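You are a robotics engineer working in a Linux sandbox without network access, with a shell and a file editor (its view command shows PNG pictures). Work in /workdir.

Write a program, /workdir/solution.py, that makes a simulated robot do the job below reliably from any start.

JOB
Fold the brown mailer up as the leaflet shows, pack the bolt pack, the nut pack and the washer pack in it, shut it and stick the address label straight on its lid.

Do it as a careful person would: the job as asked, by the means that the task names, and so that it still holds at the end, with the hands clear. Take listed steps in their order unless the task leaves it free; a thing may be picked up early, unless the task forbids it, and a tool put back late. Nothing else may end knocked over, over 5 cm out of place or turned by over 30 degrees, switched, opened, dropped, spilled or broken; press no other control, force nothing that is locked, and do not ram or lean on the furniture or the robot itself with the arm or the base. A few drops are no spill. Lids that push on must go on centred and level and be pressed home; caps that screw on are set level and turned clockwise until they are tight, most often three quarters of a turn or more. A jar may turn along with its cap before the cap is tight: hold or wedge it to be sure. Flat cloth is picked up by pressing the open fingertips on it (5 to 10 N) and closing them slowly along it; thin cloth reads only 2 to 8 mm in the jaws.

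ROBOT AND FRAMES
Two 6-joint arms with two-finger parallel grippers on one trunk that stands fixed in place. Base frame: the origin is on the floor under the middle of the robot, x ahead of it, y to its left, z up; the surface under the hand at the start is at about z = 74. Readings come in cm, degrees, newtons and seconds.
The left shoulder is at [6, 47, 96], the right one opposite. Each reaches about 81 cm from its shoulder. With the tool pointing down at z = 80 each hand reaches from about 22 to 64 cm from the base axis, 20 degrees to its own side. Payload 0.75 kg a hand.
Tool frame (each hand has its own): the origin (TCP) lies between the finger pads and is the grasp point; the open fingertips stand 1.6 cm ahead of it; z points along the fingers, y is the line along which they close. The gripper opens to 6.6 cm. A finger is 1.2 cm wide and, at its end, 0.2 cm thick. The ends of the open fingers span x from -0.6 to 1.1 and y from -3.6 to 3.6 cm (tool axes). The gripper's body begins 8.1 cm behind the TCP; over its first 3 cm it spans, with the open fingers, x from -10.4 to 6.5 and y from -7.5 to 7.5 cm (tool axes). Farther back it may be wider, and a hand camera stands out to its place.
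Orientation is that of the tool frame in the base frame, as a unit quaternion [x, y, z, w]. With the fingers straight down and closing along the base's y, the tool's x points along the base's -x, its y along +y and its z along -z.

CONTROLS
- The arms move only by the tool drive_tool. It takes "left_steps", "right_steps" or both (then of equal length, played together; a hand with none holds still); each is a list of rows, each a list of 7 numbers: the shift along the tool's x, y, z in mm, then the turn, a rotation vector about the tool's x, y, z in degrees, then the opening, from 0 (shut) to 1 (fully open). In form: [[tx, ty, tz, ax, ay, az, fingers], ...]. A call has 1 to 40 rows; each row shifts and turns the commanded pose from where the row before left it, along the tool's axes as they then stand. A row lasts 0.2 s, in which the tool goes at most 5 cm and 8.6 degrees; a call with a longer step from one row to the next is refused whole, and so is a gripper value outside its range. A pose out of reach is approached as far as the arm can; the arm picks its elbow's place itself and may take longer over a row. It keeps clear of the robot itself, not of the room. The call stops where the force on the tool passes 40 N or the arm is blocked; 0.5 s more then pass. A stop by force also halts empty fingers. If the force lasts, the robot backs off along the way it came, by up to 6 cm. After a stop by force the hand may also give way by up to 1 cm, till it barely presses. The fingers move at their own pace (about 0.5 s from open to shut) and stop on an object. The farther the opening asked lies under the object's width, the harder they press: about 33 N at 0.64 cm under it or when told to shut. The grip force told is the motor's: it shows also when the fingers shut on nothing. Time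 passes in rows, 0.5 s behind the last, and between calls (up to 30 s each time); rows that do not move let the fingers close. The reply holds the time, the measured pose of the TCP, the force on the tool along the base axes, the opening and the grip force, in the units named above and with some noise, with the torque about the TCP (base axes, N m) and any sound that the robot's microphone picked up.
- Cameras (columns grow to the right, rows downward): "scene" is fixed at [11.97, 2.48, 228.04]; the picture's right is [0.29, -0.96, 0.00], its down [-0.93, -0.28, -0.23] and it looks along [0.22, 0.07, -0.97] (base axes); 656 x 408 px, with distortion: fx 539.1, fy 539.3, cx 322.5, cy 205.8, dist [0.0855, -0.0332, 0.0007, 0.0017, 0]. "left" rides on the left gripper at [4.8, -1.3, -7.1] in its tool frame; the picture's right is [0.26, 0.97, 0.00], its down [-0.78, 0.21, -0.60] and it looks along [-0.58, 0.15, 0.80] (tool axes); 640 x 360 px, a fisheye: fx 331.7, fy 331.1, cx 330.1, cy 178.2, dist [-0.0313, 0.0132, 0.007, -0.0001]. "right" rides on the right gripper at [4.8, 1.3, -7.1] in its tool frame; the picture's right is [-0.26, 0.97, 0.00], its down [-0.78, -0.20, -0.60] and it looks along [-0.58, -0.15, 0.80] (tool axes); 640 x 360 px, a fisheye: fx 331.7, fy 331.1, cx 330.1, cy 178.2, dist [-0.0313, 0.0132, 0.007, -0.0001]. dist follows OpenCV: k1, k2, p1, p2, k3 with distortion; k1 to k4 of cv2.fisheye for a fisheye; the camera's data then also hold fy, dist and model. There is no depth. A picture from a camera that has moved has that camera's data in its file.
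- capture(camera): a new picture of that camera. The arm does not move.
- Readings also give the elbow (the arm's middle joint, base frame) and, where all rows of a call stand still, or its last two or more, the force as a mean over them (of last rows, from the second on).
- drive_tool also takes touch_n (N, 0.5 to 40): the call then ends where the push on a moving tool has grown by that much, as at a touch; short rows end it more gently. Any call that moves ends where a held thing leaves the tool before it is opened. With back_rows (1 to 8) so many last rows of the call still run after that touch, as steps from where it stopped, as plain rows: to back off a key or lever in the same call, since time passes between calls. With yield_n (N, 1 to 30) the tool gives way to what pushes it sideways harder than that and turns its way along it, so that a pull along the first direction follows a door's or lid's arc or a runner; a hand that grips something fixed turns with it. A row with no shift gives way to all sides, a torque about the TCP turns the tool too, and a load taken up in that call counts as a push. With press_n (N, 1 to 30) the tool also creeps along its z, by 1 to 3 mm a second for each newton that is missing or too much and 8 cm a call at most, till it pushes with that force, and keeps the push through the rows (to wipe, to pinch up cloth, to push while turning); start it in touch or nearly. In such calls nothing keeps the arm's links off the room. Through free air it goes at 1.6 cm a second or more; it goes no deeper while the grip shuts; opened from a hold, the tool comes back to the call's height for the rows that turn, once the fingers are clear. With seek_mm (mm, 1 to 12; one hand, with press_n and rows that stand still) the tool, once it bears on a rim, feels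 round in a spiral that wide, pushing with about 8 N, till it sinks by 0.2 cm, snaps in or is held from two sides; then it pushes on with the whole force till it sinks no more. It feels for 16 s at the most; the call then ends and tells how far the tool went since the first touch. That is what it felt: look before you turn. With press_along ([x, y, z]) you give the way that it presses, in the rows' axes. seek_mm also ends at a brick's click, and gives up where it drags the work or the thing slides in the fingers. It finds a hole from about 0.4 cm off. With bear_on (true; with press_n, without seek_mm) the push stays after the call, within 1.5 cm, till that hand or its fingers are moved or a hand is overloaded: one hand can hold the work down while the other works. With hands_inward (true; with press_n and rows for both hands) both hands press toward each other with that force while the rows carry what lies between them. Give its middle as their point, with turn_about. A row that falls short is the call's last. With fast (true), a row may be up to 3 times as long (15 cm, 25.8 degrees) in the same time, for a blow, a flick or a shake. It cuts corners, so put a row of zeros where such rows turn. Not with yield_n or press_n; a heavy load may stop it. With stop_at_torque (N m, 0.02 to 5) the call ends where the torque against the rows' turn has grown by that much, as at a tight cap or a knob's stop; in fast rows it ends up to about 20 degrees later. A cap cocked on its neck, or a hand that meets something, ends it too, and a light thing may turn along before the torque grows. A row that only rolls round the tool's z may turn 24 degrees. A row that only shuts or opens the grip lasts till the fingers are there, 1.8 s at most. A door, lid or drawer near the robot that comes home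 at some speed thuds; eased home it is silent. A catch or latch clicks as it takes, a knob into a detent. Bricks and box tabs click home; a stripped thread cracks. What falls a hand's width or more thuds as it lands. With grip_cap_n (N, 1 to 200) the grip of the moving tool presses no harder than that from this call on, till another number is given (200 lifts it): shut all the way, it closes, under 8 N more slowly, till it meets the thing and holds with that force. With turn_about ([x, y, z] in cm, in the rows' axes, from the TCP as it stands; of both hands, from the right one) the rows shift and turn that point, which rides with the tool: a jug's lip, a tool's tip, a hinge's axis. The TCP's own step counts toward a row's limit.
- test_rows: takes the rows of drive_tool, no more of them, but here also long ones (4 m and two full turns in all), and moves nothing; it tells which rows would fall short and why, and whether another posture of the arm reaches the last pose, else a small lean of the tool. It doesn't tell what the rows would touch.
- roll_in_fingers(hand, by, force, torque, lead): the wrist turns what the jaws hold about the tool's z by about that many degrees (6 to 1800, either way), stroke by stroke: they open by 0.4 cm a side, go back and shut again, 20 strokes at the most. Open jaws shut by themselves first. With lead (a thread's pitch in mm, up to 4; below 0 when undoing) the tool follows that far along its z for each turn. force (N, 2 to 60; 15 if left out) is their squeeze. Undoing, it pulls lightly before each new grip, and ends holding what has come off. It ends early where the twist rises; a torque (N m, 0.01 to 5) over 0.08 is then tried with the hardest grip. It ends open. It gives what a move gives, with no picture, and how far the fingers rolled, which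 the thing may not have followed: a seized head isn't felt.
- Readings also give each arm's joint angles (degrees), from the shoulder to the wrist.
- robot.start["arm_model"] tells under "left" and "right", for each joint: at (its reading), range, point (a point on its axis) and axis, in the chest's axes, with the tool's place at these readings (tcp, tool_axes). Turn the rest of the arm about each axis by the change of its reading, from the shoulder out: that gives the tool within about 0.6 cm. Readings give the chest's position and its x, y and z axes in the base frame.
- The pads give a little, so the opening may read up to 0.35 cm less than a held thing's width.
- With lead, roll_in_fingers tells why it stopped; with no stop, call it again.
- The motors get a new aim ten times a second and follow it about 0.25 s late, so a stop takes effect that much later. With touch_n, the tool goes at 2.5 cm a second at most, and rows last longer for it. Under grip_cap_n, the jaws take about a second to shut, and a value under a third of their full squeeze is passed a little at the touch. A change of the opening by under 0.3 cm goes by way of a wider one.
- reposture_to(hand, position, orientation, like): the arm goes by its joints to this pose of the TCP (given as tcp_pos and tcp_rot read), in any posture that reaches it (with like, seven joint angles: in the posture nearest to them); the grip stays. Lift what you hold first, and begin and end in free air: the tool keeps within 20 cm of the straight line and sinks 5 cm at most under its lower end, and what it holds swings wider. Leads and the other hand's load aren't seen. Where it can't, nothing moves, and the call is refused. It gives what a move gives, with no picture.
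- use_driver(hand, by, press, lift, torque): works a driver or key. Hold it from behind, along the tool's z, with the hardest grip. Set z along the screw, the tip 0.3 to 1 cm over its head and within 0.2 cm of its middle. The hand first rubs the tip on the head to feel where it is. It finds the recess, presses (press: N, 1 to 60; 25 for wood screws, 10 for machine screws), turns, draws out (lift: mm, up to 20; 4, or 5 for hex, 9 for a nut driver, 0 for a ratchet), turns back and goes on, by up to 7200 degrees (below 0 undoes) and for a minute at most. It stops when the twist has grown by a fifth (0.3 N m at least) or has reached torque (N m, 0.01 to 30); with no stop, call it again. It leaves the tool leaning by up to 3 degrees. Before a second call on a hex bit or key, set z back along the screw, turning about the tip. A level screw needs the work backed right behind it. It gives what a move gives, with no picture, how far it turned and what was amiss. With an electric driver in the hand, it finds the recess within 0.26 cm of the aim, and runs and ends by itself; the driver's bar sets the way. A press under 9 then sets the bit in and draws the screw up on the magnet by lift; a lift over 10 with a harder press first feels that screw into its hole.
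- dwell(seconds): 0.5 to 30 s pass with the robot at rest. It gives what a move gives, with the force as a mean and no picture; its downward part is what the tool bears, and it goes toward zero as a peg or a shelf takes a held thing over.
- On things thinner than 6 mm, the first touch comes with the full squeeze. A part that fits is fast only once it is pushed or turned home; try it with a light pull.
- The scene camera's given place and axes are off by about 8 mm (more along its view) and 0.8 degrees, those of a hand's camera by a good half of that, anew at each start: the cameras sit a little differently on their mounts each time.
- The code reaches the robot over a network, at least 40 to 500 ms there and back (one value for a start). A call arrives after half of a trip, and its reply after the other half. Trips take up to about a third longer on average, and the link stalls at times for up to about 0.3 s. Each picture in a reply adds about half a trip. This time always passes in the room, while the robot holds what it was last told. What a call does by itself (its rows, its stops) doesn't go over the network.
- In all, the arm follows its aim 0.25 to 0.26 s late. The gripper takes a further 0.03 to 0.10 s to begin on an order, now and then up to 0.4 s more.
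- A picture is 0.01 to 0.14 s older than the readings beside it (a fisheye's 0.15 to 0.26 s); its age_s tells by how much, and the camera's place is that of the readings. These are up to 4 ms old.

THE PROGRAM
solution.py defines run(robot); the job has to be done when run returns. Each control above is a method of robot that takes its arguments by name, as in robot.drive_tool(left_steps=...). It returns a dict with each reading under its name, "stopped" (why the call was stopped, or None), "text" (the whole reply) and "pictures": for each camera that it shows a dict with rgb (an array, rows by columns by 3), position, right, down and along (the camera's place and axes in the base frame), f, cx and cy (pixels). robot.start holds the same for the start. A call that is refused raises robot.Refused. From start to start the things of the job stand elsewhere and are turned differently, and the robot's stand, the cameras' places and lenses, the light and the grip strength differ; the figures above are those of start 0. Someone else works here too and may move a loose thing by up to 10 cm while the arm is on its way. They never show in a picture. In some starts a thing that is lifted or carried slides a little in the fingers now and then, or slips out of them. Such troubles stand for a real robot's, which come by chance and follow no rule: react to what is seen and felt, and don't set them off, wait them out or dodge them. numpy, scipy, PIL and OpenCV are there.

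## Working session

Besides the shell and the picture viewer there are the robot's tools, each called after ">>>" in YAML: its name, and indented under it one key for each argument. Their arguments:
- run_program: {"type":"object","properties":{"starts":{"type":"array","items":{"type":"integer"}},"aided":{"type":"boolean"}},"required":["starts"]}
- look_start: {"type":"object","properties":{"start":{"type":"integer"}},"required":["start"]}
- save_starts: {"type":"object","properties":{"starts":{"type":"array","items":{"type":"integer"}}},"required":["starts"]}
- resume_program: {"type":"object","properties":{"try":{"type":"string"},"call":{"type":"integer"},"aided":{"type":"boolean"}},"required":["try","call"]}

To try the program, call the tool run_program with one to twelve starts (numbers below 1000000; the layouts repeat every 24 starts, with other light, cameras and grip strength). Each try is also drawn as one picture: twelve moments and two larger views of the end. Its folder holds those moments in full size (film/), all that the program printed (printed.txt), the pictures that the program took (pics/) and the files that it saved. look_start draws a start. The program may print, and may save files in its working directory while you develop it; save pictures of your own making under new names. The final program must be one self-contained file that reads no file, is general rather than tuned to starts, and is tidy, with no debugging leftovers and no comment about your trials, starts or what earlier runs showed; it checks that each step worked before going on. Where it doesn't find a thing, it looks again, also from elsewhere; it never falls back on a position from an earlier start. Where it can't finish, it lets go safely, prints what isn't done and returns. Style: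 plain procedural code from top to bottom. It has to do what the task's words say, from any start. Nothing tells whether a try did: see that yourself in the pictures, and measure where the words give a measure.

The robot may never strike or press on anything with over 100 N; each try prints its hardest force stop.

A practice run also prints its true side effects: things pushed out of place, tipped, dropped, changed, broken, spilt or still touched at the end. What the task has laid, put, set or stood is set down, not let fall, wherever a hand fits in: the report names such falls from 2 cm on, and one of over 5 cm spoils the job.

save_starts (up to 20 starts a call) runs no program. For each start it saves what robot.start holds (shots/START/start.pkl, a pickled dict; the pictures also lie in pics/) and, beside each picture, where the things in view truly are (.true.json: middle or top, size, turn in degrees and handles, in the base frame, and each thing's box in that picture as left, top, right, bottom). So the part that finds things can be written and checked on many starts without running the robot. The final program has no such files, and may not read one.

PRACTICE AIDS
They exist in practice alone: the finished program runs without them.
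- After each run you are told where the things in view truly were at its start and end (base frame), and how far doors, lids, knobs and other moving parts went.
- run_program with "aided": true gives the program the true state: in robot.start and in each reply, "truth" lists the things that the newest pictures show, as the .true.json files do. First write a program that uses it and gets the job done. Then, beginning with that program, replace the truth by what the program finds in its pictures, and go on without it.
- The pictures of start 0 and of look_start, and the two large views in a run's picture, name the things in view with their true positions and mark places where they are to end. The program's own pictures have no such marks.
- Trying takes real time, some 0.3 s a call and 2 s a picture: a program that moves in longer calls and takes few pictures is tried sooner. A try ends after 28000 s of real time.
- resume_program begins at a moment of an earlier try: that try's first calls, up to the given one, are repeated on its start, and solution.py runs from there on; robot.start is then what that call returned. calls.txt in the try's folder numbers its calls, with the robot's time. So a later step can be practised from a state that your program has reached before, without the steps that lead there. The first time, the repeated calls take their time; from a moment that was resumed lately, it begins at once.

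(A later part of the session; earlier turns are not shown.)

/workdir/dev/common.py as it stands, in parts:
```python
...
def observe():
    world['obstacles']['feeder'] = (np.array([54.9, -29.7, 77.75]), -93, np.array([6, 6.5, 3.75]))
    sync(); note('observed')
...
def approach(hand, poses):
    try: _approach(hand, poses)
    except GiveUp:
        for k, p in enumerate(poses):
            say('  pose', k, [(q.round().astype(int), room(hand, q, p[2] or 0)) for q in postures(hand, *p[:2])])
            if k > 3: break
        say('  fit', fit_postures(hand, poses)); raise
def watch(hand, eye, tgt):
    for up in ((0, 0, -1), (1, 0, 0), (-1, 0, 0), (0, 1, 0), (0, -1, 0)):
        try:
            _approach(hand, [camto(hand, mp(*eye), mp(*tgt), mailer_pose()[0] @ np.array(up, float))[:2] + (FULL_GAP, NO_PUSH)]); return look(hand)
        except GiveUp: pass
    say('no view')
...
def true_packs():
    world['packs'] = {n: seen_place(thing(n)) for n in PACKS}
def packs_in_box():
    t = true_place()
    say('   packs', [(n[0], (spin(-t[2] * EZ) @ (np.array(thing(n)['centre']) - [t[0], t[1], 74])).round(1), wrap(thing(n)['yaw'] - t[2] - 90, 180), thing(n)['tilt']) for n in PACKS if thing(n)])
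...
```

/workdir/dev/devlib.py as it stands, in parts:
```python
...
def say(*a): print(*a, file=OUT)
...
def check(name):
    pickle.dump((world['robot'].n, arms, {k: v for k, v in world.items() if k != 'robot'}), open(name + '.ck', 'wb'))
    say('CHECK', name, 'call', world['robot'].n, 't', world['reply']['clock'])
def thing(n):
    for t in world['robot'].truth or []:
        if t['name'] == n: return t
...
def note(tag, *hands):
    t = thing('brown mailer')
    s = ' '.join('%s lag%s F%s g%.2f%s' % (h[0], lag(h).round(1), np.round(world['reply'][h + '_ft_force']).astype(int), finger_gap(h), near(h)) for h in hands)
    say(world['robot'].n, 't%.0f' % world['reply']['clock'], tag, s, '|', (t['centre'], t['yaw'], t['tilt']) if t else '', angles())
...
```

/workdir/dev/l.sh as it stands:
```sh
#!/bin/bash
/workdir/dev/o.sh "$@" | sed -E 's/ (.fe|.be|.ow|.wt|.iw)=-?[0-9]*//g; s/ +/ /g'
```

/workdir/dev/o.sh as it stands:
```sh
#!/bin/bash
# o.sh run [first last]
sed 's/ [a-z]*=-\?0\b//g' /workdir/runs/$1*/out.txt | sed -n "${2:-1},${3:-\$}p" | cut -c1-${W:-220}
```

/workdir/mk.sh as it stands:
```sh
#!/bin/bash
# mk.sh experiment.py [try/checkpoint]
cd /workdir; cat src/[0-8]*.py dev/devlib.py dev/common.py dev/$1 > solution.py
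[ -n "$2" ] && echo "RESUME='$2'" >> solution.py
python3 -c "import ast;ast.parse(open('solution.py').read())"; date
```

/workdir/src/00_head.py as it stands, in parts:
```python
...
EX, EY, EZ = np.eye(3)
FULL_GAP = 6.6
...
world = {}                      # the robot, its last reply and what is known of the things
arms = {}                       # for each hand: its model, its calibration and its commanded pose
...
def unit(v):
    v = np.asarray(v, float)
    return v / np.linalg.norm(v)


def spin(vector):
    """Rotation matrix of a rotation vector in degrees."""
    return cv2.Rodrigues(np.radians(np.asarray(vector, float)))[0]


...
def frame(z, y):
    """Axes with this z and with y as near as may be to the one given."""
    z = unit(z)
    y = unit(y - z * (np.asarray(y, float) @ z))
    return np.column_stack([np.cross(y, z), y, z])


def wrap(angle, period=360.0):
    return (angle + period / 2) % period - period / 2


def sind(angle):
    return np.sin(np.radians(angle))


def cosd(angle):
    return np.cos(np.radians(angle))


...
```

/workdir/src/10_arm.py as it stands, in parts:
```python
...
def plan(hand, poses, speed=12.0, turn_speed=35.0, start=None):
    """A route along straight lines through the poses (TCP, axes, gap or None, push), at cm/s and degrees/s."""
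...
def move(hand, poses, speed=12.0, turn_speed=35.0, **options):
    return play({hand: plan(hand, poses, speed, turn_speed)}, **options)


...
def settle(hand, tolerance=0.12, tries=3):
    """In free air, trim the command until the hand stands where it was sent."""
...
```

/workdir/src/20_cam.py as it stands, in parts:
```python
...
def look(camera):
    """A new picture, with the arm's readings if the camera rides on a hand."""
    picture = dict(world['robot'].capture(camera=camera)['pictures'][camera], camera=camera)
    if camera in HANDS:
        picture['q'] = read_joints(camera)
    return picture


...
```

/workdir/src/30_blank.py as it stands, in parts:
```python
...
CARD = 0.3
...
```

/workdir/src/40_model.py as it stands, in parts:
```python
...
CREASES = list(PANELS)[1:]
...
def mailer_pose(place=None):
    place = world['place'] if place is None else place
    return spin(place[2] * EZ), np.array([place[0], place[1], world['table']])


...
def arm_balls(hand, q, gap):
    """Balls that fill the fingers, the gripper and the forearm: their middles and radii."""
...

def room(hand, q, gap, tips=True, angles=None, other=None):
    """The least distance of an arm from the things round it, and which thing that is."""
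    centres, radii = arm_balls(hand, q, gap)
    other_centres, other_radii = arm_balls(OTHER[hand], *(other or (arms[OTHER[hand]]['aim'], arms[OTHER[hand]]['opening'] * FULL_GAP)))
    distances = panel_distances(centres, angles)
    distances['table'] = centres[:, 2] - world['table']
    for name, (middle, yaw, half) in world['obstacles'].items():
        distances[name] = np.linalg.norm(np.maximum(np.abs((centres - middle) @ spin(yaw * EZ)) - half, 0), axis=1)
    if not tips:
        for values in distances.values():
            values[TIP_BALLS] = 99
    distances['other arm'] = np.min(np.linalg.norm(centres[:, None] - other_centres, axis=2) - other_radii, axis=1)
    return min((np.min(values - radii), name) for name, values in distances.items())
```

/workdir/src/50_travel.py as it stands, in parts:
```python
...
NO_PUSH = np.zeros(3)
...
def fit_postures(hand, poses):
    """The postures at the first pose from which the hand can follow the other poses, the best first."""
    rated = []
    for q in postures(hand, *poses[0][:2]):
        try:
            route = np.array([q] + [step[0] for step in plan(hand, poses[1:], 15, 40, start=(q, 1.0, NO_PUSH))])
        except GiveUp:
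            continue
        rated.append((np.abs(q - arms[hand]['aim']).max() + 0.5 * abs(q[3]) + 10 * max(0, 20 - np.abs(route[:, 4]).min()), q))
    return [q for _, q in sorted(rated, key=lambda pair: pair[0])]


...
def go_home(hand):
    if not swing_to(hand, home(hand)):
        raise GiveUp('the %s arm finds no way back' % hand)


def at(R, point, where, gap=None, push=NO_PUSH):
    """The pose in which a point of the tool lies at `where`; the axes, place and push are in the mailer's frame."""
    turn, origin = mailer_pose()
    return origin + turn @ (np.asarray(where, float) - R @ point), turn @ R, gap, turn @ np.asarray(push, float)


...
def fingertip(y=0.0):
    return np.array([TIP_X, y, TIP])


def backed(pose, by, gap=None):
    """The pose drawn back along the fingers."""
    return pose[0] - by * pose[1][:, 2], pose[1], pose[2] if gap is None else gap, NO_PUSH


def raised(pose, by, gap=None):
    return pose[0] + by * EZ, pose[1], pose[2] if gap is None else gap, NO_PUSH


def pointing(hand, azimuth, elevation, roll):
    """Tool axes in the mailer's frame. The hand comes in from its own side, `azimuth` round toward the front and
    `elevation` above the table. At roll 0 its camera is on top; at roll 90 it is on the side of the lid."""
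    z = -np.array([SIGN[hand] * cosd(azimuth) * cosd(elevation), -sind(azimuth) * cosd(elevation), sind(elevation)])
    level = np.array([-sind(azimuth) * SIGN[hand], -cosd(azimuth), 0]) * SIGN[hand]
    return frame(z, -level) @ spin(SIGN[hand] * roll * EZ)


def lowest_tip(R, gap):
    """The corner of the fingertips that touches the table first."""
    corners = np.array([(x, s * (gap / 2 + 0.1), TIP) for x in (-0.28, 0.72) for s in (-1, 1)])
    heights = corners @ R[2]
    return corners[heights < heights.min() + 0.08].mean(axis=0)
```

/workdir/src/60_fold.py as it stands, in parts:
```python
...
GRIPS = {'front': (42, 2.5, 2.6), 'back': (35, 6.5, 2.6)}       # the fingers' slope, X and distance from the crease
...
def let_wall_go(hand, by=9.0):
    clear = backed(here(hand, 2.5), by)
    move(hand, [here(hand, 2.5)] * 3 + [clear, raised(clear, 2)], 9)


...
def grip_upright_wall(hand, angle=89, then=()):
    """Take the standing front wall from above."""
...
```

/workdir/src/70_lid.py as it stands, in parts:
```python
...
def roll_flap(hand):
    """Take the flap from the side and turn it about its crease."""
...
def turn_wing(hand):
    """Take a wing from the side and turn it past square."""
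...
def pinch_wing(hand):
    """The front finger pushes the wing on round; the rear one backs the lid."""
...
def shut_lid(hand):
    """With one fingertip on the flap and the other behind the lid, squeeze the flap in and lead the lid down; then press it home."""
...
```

View /workdir/v/m.png

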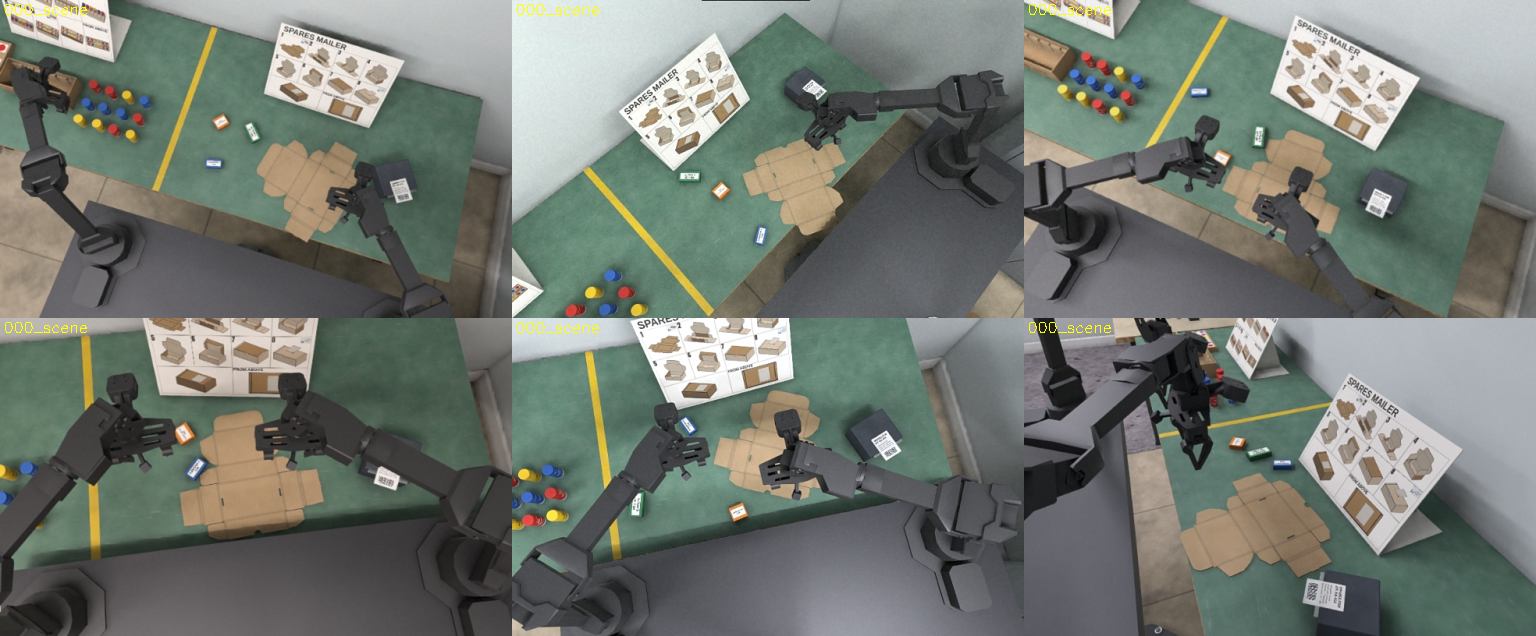

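```bash
cd /workdir && python3 - <<'E'
import re
s=open('src/40_model.py').read()
s=s.replace('''def room(hand, q, gap, tips=True''','''def obstacle_distances(points):
    return {name: np.linalg.norm(np.maximum(np.abs((points - middle) @ spin(yaw * EZ)) - half, 0), axis=1)
            for name, (middle, yaw, half) in world['obstacles'].items()}


def clear_of_obstacles(hand, q, gap):
    centres, radii = arm_balls(hand, q, gap)
    return all(np.min(values - radii) > (2.7 if name == 'trunk' else 0.3) for name, values in obstacle_distances(centres).items())


def room(hand, q, gap, tips=True''')
s=s.replace('''    for name, (middle, yaw, half) in world['obstacles'].items():
        distances[name] = np.linalg.norm(np.maximum(np.abs((centres - middle) @ spin(yaw * EZ)) - half, 0), axis=1)
''','''    distances.update(obstacle_distances(centres))
''')
open('src/40_model.py','w').write(s)
s=open('src/50_travel.py').read()
s=s.replace('''            route = np.array([q] + [step[0] for step in plan(hand, poses[1:], 15, 40, start=(q, 1.0, NO_PUSH))])
        except GiveUp:
            continue
        rated.append((np.abs(q - arms[hand]['aim']).max() + 0.5 * abs(q[3]) + 10 * max(0, 20 - np.abs(route[:, 4]).min()), q))
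''','''            first = (q, (poses[0][2] or 0.0) / FULL_GAP, NO_PUSH)
            route = [first] + plan(hand, poses[1:], 15, 40, start=first)
        except GiveUp:
            continue
        if all(clear_of_obstacles(hand, step, opening * FULL_GAP) for step, opening, _ in route):
            bend = min(abs(step[4]) for step, _, _ in route)
            rated.append((np.abs(q - arms[hand]['aim']).max() + 0.5 * abs(q[3]) + 10 * max(0, 20 - bend), q))
''')
open('src/50_travel.py','w').write(s)
E
cat > src/65_packs.py <<'E'


# ---------------------------------------------------------------- the packs

PACKS = {'washer pack': (5.8, 3.2, 1.8), 'nut pack': (4.8, 4.4, 1.8), 'bolt pack': (7.6, 3.8, 2.0)}
BERTHS = {'washer pack': -3.9, 'nut pack': 3.3, 'bolt pack': -0.6}          # X at which each is set down in the mailer
PARKING = [(45, 39), (55, 39), (36, 39), (45, 46.5), (55, 46.5), (36, 46.5)]
PACK_LEAN = 22


def pack_grip(name, place, lean, lift=0.0, gap=0.0):
    """The pose in which the jaws hold a pack across its width, leaning back from the way (x, y, yaw) that it points."""
    along = np.array([cosd(place[2]), sind(place[2]), 0])
    R = frame(sind(lean) * along - cosd(lean) * EZ, np.cross(along, EZ))
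    return np.r_[place[:2], world['table'] + PACKS[name][2] - 1.05 + lift] - R @ fingertip(), R, gap, NO_PUSH


def pack_way(name, leans, stops):
    """Poses that take a pack from where it lies through the stops (x, y, yaw, lift), with the first of the leans that can."""
    for lean in leans:
        for turn in sorted((0, 180), key=lambda turn: abs(wrap(world['packs'][name][2] + turn - stops[0][2] + 20))):
            place = world['packs'][name] + [0, 0, turn]
            grip = pack_grip(name, place, lean, 0, FULL_GAP)
            poses = [backed(grip, 5), grip, pack_grip(name, place, lean, 2.8)] + [pack_grip(name, stop, lean, stop[3]) for stop in stops]
            if fit_postures('left', poses):
                return poses
    return None


def move_pack(name, poses):
    hand = 'left'
    approach(hand, poses)
    look(hand)
    move(hand, [raised(poses[1], 1.8)], 6)
    settle(hand, 0.2)
    move(hand, [poses[1]] + [(*poses[1][:2], 0.0, NO_PUSH)] * 4, 4)
    note('gripped', hand)
    move(hand, poses[2:-1], 9)
    settle(hand, 0.12)
    note('over', hand)
    look(hand)
    move(hand, poses[-1:], 3)
    note('down', hand)
    free = (*poses[-1][:2], PACKS[name][1] + 0.35, NO_PUSH)
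    move(hand, [free] * 4 + [raised(free, 2.0), backed(raised(free, 3), 7)], 5)


def drag_pack(name):
    """Press on a pack that lies too far off to be gripped and draw it nearer."""
    hand, top = 'left', np.r_[world['packs'][name][:2], world['table'] + PACKS[name][2]]
    out = unit((top - arms[hand]['points'][0]) * [1, 1, 0])
    R = frame(out - EZ, np.cross(out, EZ))
    on = (top - R @ lowest_tip(R, 1.5), R, 1.5, -7 * EZ)
    poses = [raised(on, 5), raised(on, 0.8), on, (on[0] - 11 * out, *on[1:])]
    approach(hand, poses)
    move(hand, poses[1:2], 8)
    settle(hand, 0.2)
    move(hand, poses[2:] + [raised(poses[-1], 0.5), raised(poses[-1], 5)], 4)


def park_pack(name):
    """Lay a pack aside, pointing ahead."""
    others = [place[:2] for other, place in world['packs'].items() if other != name]
    spot = next(spot for spot in PARKING if all(np.any(np.abs(place - spot) > [8.3, 7]) for place in others))
    poses = pack_way(name, (PACK_LEAN, 0, 40, -20, -40), [(*spot, 0, 2.8), (*spot, 0, 0)])
    if poses:
        move_pack(name, poses)
    else:
        drag_pack(name)


def put_in_mailer(name):
    """Carry a pack over the wall and set it down on the mailer's floor."""
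    axes, origin = mailer_pose()
    berth, beside = (np.r_[(origin + axes @ spot)[:2], world['place'][2] + 90] for spot in ([BERTHS[name], 0.5, 0], [-17, -0.5, 0]))
    poses = pack_way(name, [PACK_LEAN], [(*beside, 2.8), (*beside, 6.8), (*berth, 6.8), (*berth, 2.8), (*berth, CARD)])
    if poses:
        move_pack(name, poses)
    else:
        park_pack(name)
    return bool(poses)


def spread_packs():
    """Open the jaws between the first two packs, to make room for the third."""
    hand, R = 'left', pointing('left', 90, 90 - PACK_LEAN, 0)

    def pose(z, gap):
        return at(R, fingertip(), (BERTHS['bolt pack'], 0.5, z), gap)

    approach(hand, [backed(pose(3, 1.2), 6), pose(1.2, 1.2)])
    move(hand, [pose(2.8, 1.2)], 8)
    settle(hand)
    move(hand, [pose(1.2, gap) for gap in (1.2, 2, 2.6, 3.0, 3.4, 3.8, 4.15, 4.15, 4.15)] + [pose(1.2, 3)] * 2 + [backed(pose(3, 3), 7)], 5)
E
cat > dev/e26.py <<'E'
def main(robot):
    observe(); let_wall_go('right'); observe()
    watch('right', (14, -2, 24), (0, 0, -3)); observe(); true_packs()
    drag_pack('washer pack'); look('left'); say(thing('washer pack')); true_packs()
    for name in PACKS:
        if name == 'bolt pack': spread_packs(); look('right'); observe(); packs_in_box()
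        for _ in range(3):
            done = put_in_mailer(name); look('right'); observe(); packs_in_box(); true_packs()
            if done: break
    check('packed')
    go_home('left'); GRIPS['front'] = (42, 4.4, 2.8); grip_upright_wall('right'); observe()
    roll_flap('left'); observe(); check('flap')
    turn_wing('left'); observe(); pinch_wing('left'); observe(); check('wing1')
    let_wall_go('right'); grip_upright_wall('left', 88); observe(); check('swap')
    turn_wing('right'); observe(); pinch_wing('right'); observe(); check('wing2')
    shut_lid('right'); observe(); packs_in_box(); check('shut')
E
sed -i "s/world\['packs'\] = {n: seen_place(thing(n)) for n in PACKS}/world.setdefault('packs', {}).update({n: seen_place(thing(n)) for n in PACKS if thing(n)})/" dev/common.py
./mk.sh e26.py 045_start20/moved
```

```text
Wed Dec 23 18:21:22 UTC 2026
```

>>> resume_program:
  try: "045_start20"
  call: 187
  aided: true

```text
start 20: the program ran to its end; ended at 382 s after 4 calls; force stops 0; side effects: none; picture: runs/061_start20/film.png
truly, at the start (base frame, cm): brown mailer middle [40.9, -0.7, 74.1], turned -88.0 degrees; bolt pack middle [57.6, 14.9, 75.0], turned 19.0 degrees; brown mailer inside top [41.3, -0.7, 74.3], turned -88.0 degrees; nut pack middle [45.2, 23.0, 74.9], turned 88.0 degrees; washer pack middle [64.6, 41.4, 74.9], turned 117.0 degrees; address label middle [50.4, -29.4, 81.5], turned -93.0 degrees; brown mailer right front ear middle [33.7, -11.4, 74.1], turned to -0.0 degrees (shut 90.0, open 0.0); brown mailer front wall middle [33.3, -0.9, 74.1], turned to 0.0 degrees (shut 90.0, open 0.0); brown mailer left front ear middle [33.1, 9.5, 74.1], turned to -0.0 degrees (shut 90.0, open 0.0); brown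 mailer right outer wall middle [41.2, -11.8, 74.1], turned to -0.0 degrees (shut 90.0, open 0.0); brown mailer left inner wall middle [40.4, 16.0, 74.1], turned to 0.0 degrees (shut 90.0, open 0.0); brown mailer left wall top middle [40.5, 13.2, 74.1], turned to -0.0 degrees (shut 90.0, open 0.0); brown mailer right wall top middle [41.3, -14.6, 74.1], turned to -0.0 degrees (shut 90.0, open 0.0); brown mailer left outer wall middle [40.6, 10.4, 74.1], turned to -0.0 degrees (shut 90.0, open 0.0); brown mailer right inner wall middle [41.3, -17.4, 74.1], turned to 0.0 degrees (shut 90.0, open 0.0); brown mailer right back ear middle [48.7, -11.0, 74.1], turned to 0.0 degrees (shut 90.0, open 0.0)
truly, at the end (base frame, cm): brown mailer middle [42.1, 2.1, 74.1], turned -89.0 degrees; bolt pack middle [57.7, 18.6, 75.0], turned -1.0 degrees; brown mailer inside top [42.5, 2.1, 74.3], turned -89.0 degrees; nut pack middle [49.1, 25.9, 74.9], turned 66.0 degrees; washer pack middle [64.6, 41.4, 74.9], turned 117.0 degrees; address label middle [50.4, -29.4, 81.5], turned -93.0 degrees; brown mailer right lid wing middle [47.5, -7.0, 84.2], turned to -1.1 degrees (shut 90.0, open 0.0); brown mailer right wall top middle [42.2, -6.1, 79.1], turned to 94.1 degrees (shut 90.0, open 0.0); brown mailer tuck flap middle [47.3, 2.2, 91.3], turned to -0.0 degrees (shut 90.0, open 0.0); brown mailer lid middle [47.3, 2.2, 84.1], turned to 0.3 degrees (shut 90.0, open 0.0); brown mailer right outer wall middle [42.2, -6.5, 76.7], turned to 89.4 degrees (shut 90.0, open 0.0); brown mailer right inner wall middle [42.2, -5.8, 76.7], turned to 85.0 degrees (shut 90.0, open 0.0); brown mailer front wall middle [36.9, 2.0, 76.6], turned to 89.5 degrees (shut 90.0, open 0.0); brown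 mailer back wall middle [47.3, 2.2, 76.7], turned to 89.6 degrees (shut 90.0, open 0.0); brown mailer left lid wing middle [47.1, 11.5, 84.2], turned to -0.5 degrees (shut 90.0, open 0.0); brown mailer left wall top middle [41.9, 10.4, 79.2], turned to 81.1 degrees (shut 90.0, open 0.0)
truly, parts that move: brown mailer right front ear turns from 90 (shut) to 0 (open) degrees: -0 at the start, -0 to 89.4 on the way, 89.4 at the end; brown mailer front wall turns from 90 (shut) to 0 (open) degrees: 0 at the start, 0 to 89.5 on the way, 89.5 at the end; brown mailer left front ear turns from 90 (shut) to 0 (open) degrees: -0 at the start, -0 to 89.4 on the way, 89.4 at the end; brown mailer right outer wall turns from 90 (shut) to 0 (open) degrees: -0 at the start, -0 to 89.4 on the way, 89.4 at the end; brown mailer left inner wall turns from 90 (shut) to 0 (open) degrees: 0 at the start, 0 to 98 on the way, 98 at the end; brown mailer left wall top turns from 90 (shut) to 0 (open) degrees: -0 at the start, -0 to 81.1 on the way, 81.1 at the end; brown mailer right wall top turns from 90 (shut) to 0 (open) degrees: -0 at the start, -0 to 94.1 on the way, 94.1 at the end; brown mailer left outer wall turns from 90 (shut) to 0 (open) degrees: -0 at the start, -0 to 89.5 on the way, 89.5 at the end
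e "solution.py", line 1419, in approach
    try: _approach(hand, poses)
         ~~~~~~~~~^^^^^^^^^^^^^
  File "solution.py", line 766, in approach
    raise GiveUp('the %s hand finds no way to %s' % (hand, np.round(poses[0][0], 1)))
<run_path>.GiveUp: the left hand finds no way to [64.2 41.6 82.2]
```

```bash
cd /workdir; dev/l.sh 061 | cut -c1-260
```

```text
187 t374 observed | ([41.7, 2.2, 74.2], -90.0, 1) fw=90 bw=90
188 t377 observed | ([42.1, 2.1, 74.1], -89.0, 0) fw=90 bw=90 rlw=-1
191 t381 observed | ([42.1, 2.1, 74.1], -89.0, 0) fw=90 bw=90 rlw=-1
 pose 0 []
 pose 1 []
 pose 2 []
 pose 3 []
 fit []
Traceback (most recent call last):
 File "solution.py", line 1354, in run
 try: main(px)
 ~~~~^^^^
 File "solution.py", line 1448, in main
 drag_pack('washer pack'); look('left'); say(thing('washer pack')); true_packs()
 ~~~~~~~~~^^^^^^^^^^^^^^^
 File "solution.py", line 1138, in drag_pack
 approach(hand, poses)
 ~~~~~~~~^^^^^^^^^^^^^
 File "solution.py", line 1419, in approach
 try: _approach(hand, poses)
 ~~~~~~~~~^^^^^^^^^^^^^
 File "solution.py", line 766, in approach
 raise GiveUp('the %s hand finds no way to %s' % (hand, np.round(poses[0][0], 1)))
<run_path>.GiveUp: the left hand finds no way to [64.2 41.6 82.2]
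```

```bash
cd /workdir && python3 - <<'E'
s=open('src/65_packs.py').read()
s=s.replace("R = frame(out - EZ, np.cross(out, EZ))","R = frame(out - 1.2 * EZ, np.cross(EZ, out))")
s=s.replace('''    poses = pack_way(name, (PACK_LEAN, 0, 40, -20, -40), [(*spot, 0, 2.8), (*spot, 0, 0)])
    if poses:
        move_pack(name, poses)
    else:
        drag_pack(name)
''','''    for lean in (0, 22, -22, 40, -40):
        for heading in (25, 205):
            poses = pack_way(name, lean, [(*spot, heading, 2.8), (*spot, heading, 0)])
            if poses:
                return move_pack(name, poses)
    return drag_pack(name)
''')
s=s.replace('''def pack_way(name, leans, stops):
    """Poses that take a pack from where it lies through the stops (x, y, yaw, lift), with the first of the leans that can."""
    for lean in leans:
        for turn in sorted((0, 180), key=lambda turn: abs(wrap(world['packs'][name][2] + turn - stops[0][2] + 20))):
            place = world['packs'][name] + [0, 0, turn]
            grip = pack_grip(name, place, lean, 0, FULL_GAP)
            poses = [backed(grip, 5), grip, pack_grip(name, place, lean, 2.8)] + [pack_grip(name, stop, lean, stop[3]) for stop in stops]
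            if fit_postures('left', poses):
                return poses
    return None
''','''def pack_way(name, lean, stops):
    """Poses that take a pack from where it lies through the stops (x, y, yaw, lift), or None if the arm cannot."""
    for turn in sorted((0, 180), key=lambda turn: abs(wrap(world['packs'][name][2] + turn - stops[0][2]))):
        place = world['packs'][name] + [0, 0, turn]
        grip = pack_grip(name, place, lean, 0, FULL_GAP)
        poses = [backed(grip, 5), grip, pack_grip(name, place, lean, 2.8)] + [pack_grip(name, stop, lean, stop[3]) for stop in stops]
        if fit_postures('left', poses):
            return poses
    return None
''')
s=s.replace("pack_way(name, [PACK_LEAN],","pack_way(name, PACK_LEAN,")
open('src/65_packs.py','w').write(s)
E
cat dev/dry.py; head -5 dev/tmp.py; cat dev/off.py
```

```text
# kinematic dry run: dry.py eN.py x0 [angles]
import sys
exec(open('/workdir/dev/opt.py').read()); exec(open('/workdir/dev/'+sys.argv[1]).read()); DRY=True
world['place'][0]=float(sys.argv[2])
if len(sys.argv)>3: world['angles'].update(eval(sys.argv[3]))
import inspect
def play(routes,**o):
    for h,route in routes.items():
        worst={}
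        for q,op,_ in route:
            c,r=arm_balls(h,q,op*FULL_GAP); oc,orr=arm_balls(OTHER[h],arms[OTHER[h]]['aim'],arms[OTHER[h]]['opening']*FULL_GAP)
            d=panel_distances(c); d['table']=c[:,2]-74
            for v in d.values(): v[TIP_BALLS]=99
            m,y,hf=world['obstacles']['trunk']; d['TRUNK']=np.linalg.norm(np.maximum(np.abs(c-m)-hf,0),axis=1)
            m,y,hf=world['obstacles']['feeder']; d['FEEDER']=np.linalg.norm(np.maximum(np.abs(c-m)-hf,0),axis=1)
            d['OTHER']=np.min(np.linalg.norm(c[:,None]-oc,axis=2)-orr,axis=1)
            for n,v in d.items(): worst[n]=min(worst.get(n,99),np.min(v-r))
        Q=np.array([q for q,_,_ in route]); who=[f.function for f in inspect.stack()[1:6] if f.function not in('reposture','move','<module>','main')]
        bad=' '.join('%s %.1f'%(n,v) for n,v in sorted(worst.items(),key=lambda t:t[1]) if v<(3.2 if n in('TRUNK',) else 1.5 if n in('OTHER','FEEDER') else 0.7))
        if bad or who[-1] in sys.argv[4:] or (np.abs(Q[:,4]).min()<12 and who[0]!='swing_to'): print(h[0],who[0],who[-1],len(route),Q[-1].round().astype(int),'q4min %d'%np.abs(Q[:,4]).min(),bad)
        world['rows']=world.get('rows',0)+len(route)+3
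        arms[h].update(aim=route[-1][0],opening=route[-1][1],push=route[-1][2])
def reposture(h,q):
    play({h:[(arms[h]['aim']+k*(q-arms[h]['aim']),arms[h]['opening'],NO_PUSH) for k in np.linspace(0,1,8)]})
def nothing(*a,**k): pass
settle=wait=note=check=look=observe=nothing
def finger_gap(h): return arms[h]['opening']*FULL_GAP+0.7
def joints(h): return arms[h]['aim']
def lag(h): return np.zeros(3)
def expect(**k): world['angles'].update(k)
main(None); print('time',world['rows']*.2)
def main(robot):
    world['angles'].update({k: 90 for k in CREASES if k not in ('lid', 'flap', 'left wing', 'right wing')}); world['place'][1] = 1.5
    del world['obstacles']['feeder']; world['obstacles']['feeder'] = (np.array([45,-32,77.75]),0,np.array([20,8,3.75]))
    arms["right"].update(short=0, opening=0); arms["right"]["aim"]=best_q("right", wall_grip("right","front",90))
    carry('right', 'front', np.array([42., 2.5, -90.])); turn_wall('right', 'front', 89, 12); observe(); check('moved')
# offline: load the library with a saved start
import pickle, glob, sys, numpy as np
src=''.join(open(f).read() for f in sorted(glob.glob('/workdir/src/[0-8]*.py')))+open('/workdir/dev/devlib.py').read()
exec(compile(src,'lib','exec'),globals())
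class Fake:
    def __init__(s,start): s.start=start; s.Refused=Exception
    def reposture_to(s,**k): return dict(s.start,stopped=None,text='')
def load_start(n): set_up_arms(Fake(pickle.load(open(f'/workdir/shots/{n}/start.pkl','rb'))))
def load_ck(name):
    n,a,w=pickle.load(open('/workdir/runs/'+name+'.ck','rb')); arms.update(a); world.update(w)
def show(im,name='m'): cv2.imwrite(f'/workdir/v/{name}.png',np.ascontiguousarray(im[:,:,::-1]))
def load_log(run): return pickle.load(open(f'/workdir/runs/{run}/log.pkl','rb'))
def pics_of(log,cal=False):
    out=[]; last=log[0]['r']
    for l in log:
        if l['name']=='capture':
            c=l['k']['camera']; p=dict(l['r']['pictures'][c],camera=c,n=l['n'],truth=l['r'].get('truth'),cal=l['cal'],world=l['world'],reply=last)
            if c in HANDS:
                world['reply']=last; p['q']=read_joints(c)
            out.append(p)
        elif l['name']!='test_rows': last=l['r']
    return out
```

```bash
cd /workdir && cat dev/opt.py; python3 - <<'E'
import json,glob,collections
names=collections.Counter()
for n in range(24):
    T={}
    for f in glob.glob(f'shots/{n}/pics/*.true.json'):
        j=json.load(open(f)); j=j if isinstance(j,list) else j.get('things',j)
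        for t in j: T[t['name']]=t
    names.update(T.keys())
print([(k,v) for k,v in names.items() if not k.startswith('brown mailer ')])
print([t for k,t in T.items() if not k.startswith('brown mailer ')])
E
```

```text
exec(open('/workdir/dev/off.py').read()); exec(open('/workdir/dev/common.py').read())
load_start(20)
world.update(place=np.array([42,0,-90.]), angles=dict.fromkeys(CREASES, 0.0), obstacles={'trunk': (np.array([-10., 0, 60]), 0, np.array([26.5, 60, 23.5]))})
world['obstacles']['feeder']=(np.array([45,-30,77.75]),0,np.array([20,8,3.75]))
for h in HANDS: arms[h]['aim']=home(h)
def A(**k): return {**world['angles'], **{a.replace('_',' '):b for a,b in k.items()}}
def best_q(h,pose):
    qs=postures(h,*pose[:2])
    return min(qs,key=lambda q:abs(q[3])+10*max(0,20-abs(q[4]))) if qs else None
def rate(h,poses,angle_sets,other=None):
    """least room over poses (each with its list of angle sets)"""
    worst=(99,''); q=None
    for k,(pose,sets) in enumerate(zip(poses,angle_sets)):
        q=best_q(h,pose) if q is None else solve(h,*pose[:2],q)
        if q is None: return (-50,'reach%d'%k),None
        for a in sets:
            r=room(h,q,pose[2],False,a,other); worst=min(worst,(round(float(r[0]),1),r[1]+'@%d'%k))
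    return worst,q
def draw(items,angles,name='m'):
    """items: (hand,q,gap). three orthographic views in the mailer frame"""
    R,p=mailer_pose(); ims=[]
    for ax,ay in ((0,1),(0,2),(1,2)):
        im=np.full((420,500,3),255,np.uint8)
        def px(v): return (int(250+9*v[ax]),int((230 if ay==1 else 380)-9*v[ay]))
        if ay==2: cv2.line(im,(0,380),(500,380),(0,150,0))
        for (h,q,g),col in zip(items,((200,0,0),(0,0,200),(0,150,150),(150,0,150))):
            c,r=arm_balls(h,q,g)
            for ci,ri in zip((c-p)@R,r): cv2.circle(im,px(ci),int(9*ri),col,1)
        for n,(Rp,pp) in folded(angles).items():
            c=PANELS[n]['corners']; v=np.c_[c,np.full(len(c),.15)]@Rp.T+pp
            cv2.polylines(im,[np.array([px(x) for x in v])],True,(120,70,0),2)
        ims.append(im)
    show(np.hstack(ims),name)
[('brown mailer', 24), ('bolt pack', 24), ('nut pack', 24), ('washer pack', 24), ('address label', 24), ('yellow refill tube', 2), ('blue refill tube', 1), ('red refill tube', 3), ('label feeder', 2)]
[{'name': 'brown mailer', 'centre': [52.3, -4.5, 74.1], 'size': [17.1, 10.3, 0.3], 'yaw': 98.0, 'tilt': 0, 'foot_top_z': [74.0, 74.3], 'box': [120, 114, 208, 164]}, {'name': 'bolt pack', 'centre': [57.0, 23.7, 75.0], 'size': [7.6, 3.8, 2.0], 'yaw': 5.0, 'tilt': 0, 'foot_top_z': [74.0, 76.0], 'box': [318, 169, 354, 221]}, {'name': 'nut pack', 'centre': [52.2, 31.9, 74.9], 'size': [4.8, 4.4, 1.8], 'yaw': -124.0, 'tilt': 0, 'foot_top_z': [74.0, 75.8], 'box': [377, 161, 414, 203]}, {'name': 'washer pack', 'centre': [62.0, 15.7, 74.9], 'size': [5.8, 3.2, 1.8], 'yaw': -20.0, 'tilt': 0, 'foot_top_z': [74.0, 75.8], 'box': [256, 190, 294, 229]}, {'name': 'address label', 'centre': [51.4, -34.0, 81.5], 'size': [5.6, 7.6, 0.0], 'yaw': -124.0, 'tilt': 0, 'foot_top_z':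 [81.5, 81.6]}]
```

```bash
cd /workdir && ./mk.sh e26.py 045_start20/moved
```

```text
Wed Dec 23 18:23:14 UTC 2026
```

>>> resume_program:
  try: "045_start20"
  call: 187
  aided: true

```text
start 20: the program ran to its end; ended at 480 s after 65 calls; force stops 0; side effects: sp box flap is still touched; picture: runs/062_start20/film.png
truly, at the start (base frame, cm): brown mailer middle [40.9, -0.7, 74.1], turned -88.0 degrees; bolt pack middle [57.6, 14.9, 75.0], turned 19.0 degrees; brown mailer inside top [41.3, -0.7, 74.3], turned -88.0 degrees; nut pack middle [45.2, 23.0, 74.9], turned 88.0 degrees; washer pack middle [64.6, 41.4, 74.9], turned 117.0 degrees; address label middle [50.4, -29.4, 81.5], turned -93.0 degrees; brown mailer right front ear middle [33.7, -11.4, 74.1], turned to -0.0 degrees (shut 90.0, open 0.0); brown mailer front wall middle [33.3, -0.9, 74.1], turned to 0.0 degrees (shut 90.0, open 0.0); brown mailer left front ear middle [33.1, 9.5, 74.1], turned to -0.0 degrees (shut 90.0, open 0.0); brown mailer right outer wall middle [41.2, -11.8, 74.1], turned to -0.0 degrees (shut 90.0, open 0.0); brown mailer left inner wall middle [40.4, 16.0, 74.1], turned to 0.0 degrees (shut 90.0, open 0.0); brown mailer left wall top middle [40.5, 13.2, 74.1], turned to -0.0 degrees (shut 90.0, open 0.0); brown mailer right wall top middle [41.3, -14.6, 74.1], turned to -0.0 degrees (shut 90.0, open 0.0); brown mailer left outer wall middle [40.6, 10.4, 74.1], turned to -0.0 degrees (shut 90.0, open 0.0); brown mailer right inner wall middle [41.3, -17.4, 74.1], turned to 0.0 degrees (shut 90.0, open 0.0); brown mailer right back ear middle [48.7, -11.0, 74.1], turned to 0.0 degrees (shut 90.0, open 0.0)
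truly, at the end (base frame, cm): brown mailer middle [41.7, -11.1, 74.1], turned -5.0 degrees; bolt pack middle [42.1, 2.4, 75.0], turned -1.0 degrees; brown mailer inside top [41.7, -10.7, 74.3], turned -5.0 degrees; nut pack middle [45.9, -10.6, 75.2], turned 86.0 degrees; washer pack middle [36.5, -9.3, 75.2], turned 74.0 degrees; address label middle [50.4, -29.4, 81.5], turned -93.0 degrees; brown mailer tuck flap middle [42.2, -5.7, 91.3], turned to -0.3 degrees (shut 90.0, open 0.0); brown mailer lid middle [42.2, -5.8, 84.1], turned to -0.6 degrees (shut 90.0, open 0.0); brown mailer left lid wing middle [33.0, -5.0, 84.2], turned to 1.4 degrees (shut 90.0, open 0.0); brown mailer right lid wing middle [51.4, -6.7, 84.2], turned to -1.1 degrees (shut 90.0, open 0.0); brown mailer back wall middle [42.1, -6.0, 76.7], turned to 89.6 degrees (shut 90.0, open 0.0); brown mailer left wall top middle [33.4, -10.3, 79.2], turned to 81.1 degrees (shut 90.0, open 0.0); brown mailer right wall top middle [49.9, -11.9, 79.1], turned to 94.1 degrees (shut 90.0, open 0.0); brown mailer left inner wall middle [33.8, -10.4, 76.8], turned to 97.9 degrees (shut 90.0, open 0.0); brown mailer front wall middle [41.2, -16.3, 76.6], turned to 89.5 degrees (shut 90.0, open 0.0); brown mailer left outer wall middle [33.1, -10.3, 76.7], turned to 89.5 degrees (shut 90.0, open 0.0)
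truly, parts that move: brown mailer right front ear turns from 90 (shut) to 0 (open) degrees: -0 at the start, -0 to 89.4 on the way, 89.4 at the end; brown mailer front wall turns from 90 (shut) to 0 (open) degrees: 0 at the start, 0 to 89.5 on the way, 89.5 at the end; brown mailer left front ear turns from 90 (shut) to 0 (open) degrees: -0 at the start, -0 to 89.4 on the way, 89.4 at the end; brown mailer right outer wall turns from 90 (shut) to 0 (open) degrees: -0 at the start, -0 to 89.4 on the way, 89.4 at the end; brown mailer left inner wall turns from 90 (shut) to 0 (open) degrees: 0 at the start, 0 to 98 on the way, 97.9 at the end; brown mailer left wall top turns from 90 (shut) to 0 (open) degrees: -0 at the start, -0 to 81.1 on the way, 81.1 at the end; brown mailer right wall top turns from 90 (shut) to 0 (open) degrees: -0 at the start, -0 to 94.1 on the way, 94.1 at the end; brown mailer left outer wall turns from 90 (shut) to 0 (open) degrees: -0 at the start, -0 to 89.5 on the way, 89.5 at the end
olution.py", line 1419, in approach
    try: _approach(hand, poses)
         ~~~~~~~~~^^^^^^^^^^^^^
  File "solution.py", line 766, in approach
    raise GiveUp('the %s hand finds no way to %s' % (hand, np.round(poses[0][0], 1)))
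<run_path>.GiveUp: the right hand finds no way to [ 51.  -17.   84.6]
```

```bash
cd /workdir; dev/l.sh 062 | cut -c1-230
```

```text
187 t374 observed | ([41.7, 2.2, 74.2], -90.0, 1) fw=90 bw=90
188 t377 observed | ([42.1, 2.1, 74.1], -89.0, 0) fw=90 bw=90 rlw=-1
191 t382 observed | ([42.1, 2.1, 74.1], -89.0, 0) fw=90 bw=90 rlw=-1
{'name': 'washer pack', 'centre': [53.8, 42.6, 74.9], 'size': [5.8, 3.2, 1.8], 'yaw': 117.0, 'tilt': 0, 'foot_top_z': [74.0, 75.8]}
203 t401 gripped l lag[0.1 0.1 0.1] F[-10 1 4] g3.10 | ([42.1, 2.1, 74.1], -89.0, 0) fw=90 bw=90 rlw=-1
207 t412 over l lag[ 0. 0.1 -0.1] F[ 5 -7 -5] g3.10 | ([42.1, 2.1, 74.1], -89.0, 0) fw=90 bw=90 rlw=-1
209 t413 down l lag[0. 0.2 0.2] F[-2 4 4] g3.10 | ([42.1, 2.1, 74.1], -89.0, 0) fw=90 bw=90 rlw=-1
211 t417 observed | ([41.9, 2.2, 74.1], -91.0, 0) fw=90 rlw=-1
 packs [('w', array([-3.7, 0.5, 1.2]), np.float64(0.8822996582942153), 0), ('n', array([-23.8, 6.9, 0.9]), np.float64(66.88229965829422), 0), ('b', array([-16.7, 15.6, 1. ]), np.float64(-0.1177003417057847), 0
219 t427 gripped l lag[ 0. 0.1 -0.1] F[-1 0 4] g4.32 | ([41.9, 2.2, 74.1], -91.0, 0) rlw=-1
223 t436 over l lag[0.7 0.2 0.6] F[ 3 6 18] g4.32 | ([41.9, 2.2, 74.1], -91.0, 0) fw=90 bw=90 rlw=-1
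225 t438 down l lag[ 0.8 -0.4 2.1] F[-7 20 27] g4.32 | ([41.9, 2.2, 74.1], -91.0, 0) fw=90 bw=90 rlw=-1
227 t442 observed | ([41.9, 2.2, 74.1], -91.0, 0) fw=90 bw=90 rlw=-1
 packs [('w', array([-3.7, 0.5, 1.2]), np.float64(0.8062169255597951), 0), ('n', array([3.9, 1.2, 1.2]), np.float64(0.8062169255597951), 0), ('b', array([-16.7, 15.6, 1. ]), np.float64(-0.19378307444020493), 0)]
235 t454 observed | ([42.0, 1.9, 74.1], -91.0, 0) fw=90 bw=90 rlw=-1
 packs [('w', array([-4.9, 0.6, 1.2]), np.float64(-5.234647028578991), 0), ('n', array([4.3, 1.3, 1.2]), np.float64(3.7653529714210094), 0), ('b', array([-16.9, 15.5, 1. ]), np.float64(-0.23464702857899056), 0)]
243 t464 gripped l lag[ 0.4 -0.2 0.3] F[ 2 -1 5] g3.73 | ([42.0, 1.9, 74.1], -91.0, 0) fw=90 rlw=-1
247 t473 over l lag[-0. -0.1 -0.1] F[ 7 -12 -5] g3.73 | ([41.6, -11.1, 74.1], -6.0, 0) bw=90 llw=1 rlw=-1
249 t475 down l lag[ 0.1 -0.1 0.4] F[-1 0 2] g3.73 | ([41.6, -11.1, 74.1], -6.0, 0) bw=90 llw=1 rlw=-1
251 t478 observed | ([41.7, -11.1, 74.1], -5.0, 0) fw=90 bw=90 l=-1 llw=1 rlw=-1
 packs [('w', array([-5.3, 1.3, 1.2]), np.float64(-10.989874578317995), 0), ('n', array([4.2, 0.9, 1.2]), np.float64(1.0101254216820053), 0), ('b', array([-0.7, 13.5, 1. ]), np.float64(-85.989874578318), 0)]
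CHECK packed call 251 t 478.1
 pose 0 []
 pose 1 []
 fit []
Traceback (most recent call last):
 File "solution.py", line 1354, in run
 try: main(px)
 ~~~~^^^^
 File "solution.py", line 1455, in main
 go_home('left'); GRIPS['front'] = (42, 4.4, 2.8); grip_upright_wall('right'); observe()
 ~~~~~~~~~~~~~~~~~^^^^^^^^^
 File "solution.py", line 1079, in grip_upright_wall
 approach(hand, [raised(backed(grip, 5), 3), grip, *then])
 ~~~~~~~~^^^^^^^^^^^^^^^^^^^^^^^^^^^^^^^^^^^^^^^^^^^^^^^^^
 File "solution.py", line 1419, in approach
 try: _approach(hand, poses)
 ~~~~~~~~~^^^^^^^^^^^^^
 File "solution.py", line 766, in approach
 raise GiveUp('the %s hand finds no way to %s' % (hand, np.round(poses[0][0], 1)))
<run_path>.GiveUp: the right hand finds no way to [ 51. -17. 84.6]
```

```bash
cd /workdir && ls -la --time-style=full-iso runs/062_start20 runs/062_start20/pics | cut -c24-130 | head -50; tail -3 runs/062_start20/calls.txt | cut -c1-200; ls -d runs/0[0-1]* | tr '\n' ' '
```

```text
nt    4096 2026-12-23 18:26:53.067777462 +0000 .
nt    4096 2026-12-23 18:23:27.595786689 +0000 ..
nt    5588 1970-01-01 00:00:00.000000000 +0000 calls.txt
nt    4096 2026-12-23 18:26:53.055777462 +0000 film
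nt 1131755 1970-01-01 00:00:00.000000000 +0000 film.png
nt 8638548 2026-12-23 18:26:17.527779058 +0000 log.pkl
nt    4043 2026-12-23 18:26:17.523779058 +0000 out.txt
nt    9003 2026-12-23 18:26:13.776531019 +0000 packed.ck
nt    4096 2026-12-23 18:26:13.761527736 +0000 pics
nt     301 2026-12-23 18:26:17.523779058 +0000 printed.txt
nt   69419 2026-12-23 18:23:27.601028695 +0000 solution.py



t   4096 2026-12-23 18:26:13.761527736 +0000 .
t   4096 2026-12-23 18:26:53.067777462 +0000 ..
t    275 1970-01-01 00:00:00.000000000 +0000 243_right.json
t 246224 1970-01-01 00:00:00.000000000 +0000 243_right.png
t    272 1970-01-01 00:00:00.000000000 +0000 249_left.json
t 287338 1970-01-01 00:00:00.000000000 +0000 249_left.png
t    270 1970-01-01 00:00:00.000000000 +0000 252_left.json
t 262126 1970-01-01 00:00:00.000000000 +0000 252_left.png
t    272 1970-01-01 00:00:00.000000000 +0000 262_left.json
t 269940 1970-01-01 00:00:00.000000000 +0000 262_left.png
t    272 1970-01-01 00:00:00.000000000 +0000 265_right.json
t 253172 1970-01-01 00:00:00.000000000 +0000 265_right.png
t    274 1970-01-01 00:00:00.000000000 +0000 270_left.json
t 257570 1970-01-01 00:00:00.000000000 +0000 270_left.png
t    273 1970-01-01 00:00:00.000000000 +0000 279_left.json
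t 273018 1970-01-01 00:00:00.000000000 +0000 279_left.png
t    276 1970-01-01 00:00:00.000000000 +0000 282_right.json
t 256681 1970-01-01 00:00:00.000000000 +0000 282_right.png
t    275 1970-01-01 00:00:00.000000000 +0000 290_right.json
t 251527 1970-01-01 00:00:00.000000000 +0000 290_right.png
t    274 1970-01-01 00:00:00.000000000 +0000 296_left.json
t 252952 1970-01-01 00:00:00.000000000 +0000 296_left.png
t    273 1970-01-01 00:00:00.000000000 +0000 304_left.json
t 261385 1970-01-01 00:00:00.000000000 +0000 304_left.png
t    275 1970-01-01 00:00:00.000000000 +0000 307_right.json
t 245753 1970-01-01 00:00:00.000000000 +0000 307_right.png
250 478.1 s drive_tool
251 478.1 s capture
252 480.4 s reposture_to
runs/003_start9 runs/004_start33 runs/004_start9 runs/005_start9 runs/006_start13 runs/006_start20 runs/006_start44 runs/007_start20 runs/008_start20 runs/009_start20 runs/010_start20 runs/011_start20 runs/012_start20 runs/013_start20 runs/014_start20 runs/015_start20 runs/016_start20 runs/017_start20 runs/018_start20 runs/019_start20 
```

```bash
cd /workdir && for r in 004_start33 004_start9 006_start13 006_start20 006_start44 015_start20 033_start20 041_start20 059_start20; do echo $r $(stat -c %y runs/$r/solution.py | cut -c12-19) $(stat -c %y runs/$r/log.pkl 2>/dev/null| cut -c12-19) $(stat -c %y runs/$r | cut -c12-19) $(head -1 runs/$r/out.txt | cut -c1-12) "|" $(tail -1 runs/$r/calls.txt) $(ls runs/$r/pics | wc -l); done
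```

```text
004_start33 08:16:38 08:18:18 | 41 52.8 s drive_tool 26
004_start9 08:16:37 08:18:15 | 41 48.7 s drive_tool 26
006_start13 08:24:12 08:27:05 08:27:14 | 98 82.6 s capture 70
006_start20 08:24:13 08:27:02 08:27:12 | 98 82.3 s capture 70
006_start44 08:24:13 08:27:10 08:27:21 | 98 87.0 s capture 70
015_start20 10:19:19 10:21:10 10:21:21 [ 41.51 -0. | 37 58.3 s drive_tool 28
033_start20 13:28:53 13:31:44 13:32:13 67 t135 obse | 118 242.5 s capture 2
041_start20 15:11:41 15:15:33 15:16:06 139 t269 obs | 184 367.6 s capture 2
059_start20 18:07:43 18:12:47 18:13:15 187 t374 obs | 274 545.1 s dwell 4head: cannot open 'runs/004_start33/out.txt' for reading: No such file or directory
head: cannot open 'runs/004_start9/out.txt' for reading: No such file or directory
head: cannot open 'runs/006_start13/out.txt' for reading: No such file or directory
head: cannot open 'runs/006_start20/out.txt' for reading: No such file or directory
head: cannot open 'runs/006_start44/out.txt' for reading: No such file or directory
```

```bash
cd /workdir && cat > dev/lay.py <<'E'
import json,glob
def layout(n):
    T={}
    for f in sorted(glob.glob(f'/workdir/shots/{n}/pics/*.true.json')):
        j=json.load(open(f)); j=j if isinstance(j,list) else j.get('things',j)
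        for t in j: T[t['name']]=t
    return {k:np.r_[t['centre'][:2],t['yaw']] for k,t in T.items()}
E
cat > /tmp/t.py <<'E'
exec(open('/workdir/dev/opt.py').read()); exec(open('/workdir/dev/lay.py').read())
world['angles'].update({k:90 for k in CREASES}); world['place']=np.array([42,2.5,-90.])
def grip(place,z,a,th,roll):
    ax=spin(place[2]*EZ); d=np.array([-sind(a),cosd(a),0])
    spot=np.array([min(2.8*a/45,2.8),-3.8+max(0,(a-45)/45*0.9),0])+d*(1.1 if 20<a<70 else .8)
    zt=d*cosd(th)-EZ*sind(th); R=ax@frame(zt,EZ*roll)
    return (np.r_[place[:2],z]+ax@spot-R@fingertip(),R,2.0,NO_PUSH)
for a in (0,30,45,60,90):
  for th in (15,25,35):
    for roll in (1,-1):
        bad=[]
        for n in range(24):
            L=layout(n)['address label']
            world['obstacles']['feeder']=(np.r_[L[:2],77.5]+spin(L[2]*EZ)@[0,4.4,0],L[2],np.array([6,5.9,3.5]))
            g=grip(L,81.5,a,th,roll)
            q=fit_postures('right',[raised(backed(g,2.5),-1),g,raised(g,3)])
            if not q or room('right',q[0],2,False)[0]<0.3: bad.append(n)
        del world['obstacles']['feeder']
        ok=[]
        for pl in ((42,2.5,-90),(46,2.5,-90),(42,2.5,-65),(46,2.5,-65),(46,2.5,-45)):
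            world['place']=np.array(pl,float); g=grip(world['place'],79.7,a,th,roll); q=fit_postures('right',[g,raised(g,4)])
            ok.append(int(bool(q) and room('right',q[0],2,False)[0]>0))
        world['place']=np.array([42,2.5,-90.])
        print(a,th,roll,ok,bad)
print([layout(n)['address label'].tolist() for n in range(24)])
E
time python3 /tmp/t.py
```

```text
Traceback (most recent call last):
  File "/tmp/t.py", line 13, in <module>
    L=layout(n)['address label']
      ~~~~~~^^^
  File "<string>", line 7, in layout
KeyError: 'centre'

real	0m1.839s
user	0m0.832s
sys	0m0.236s
```

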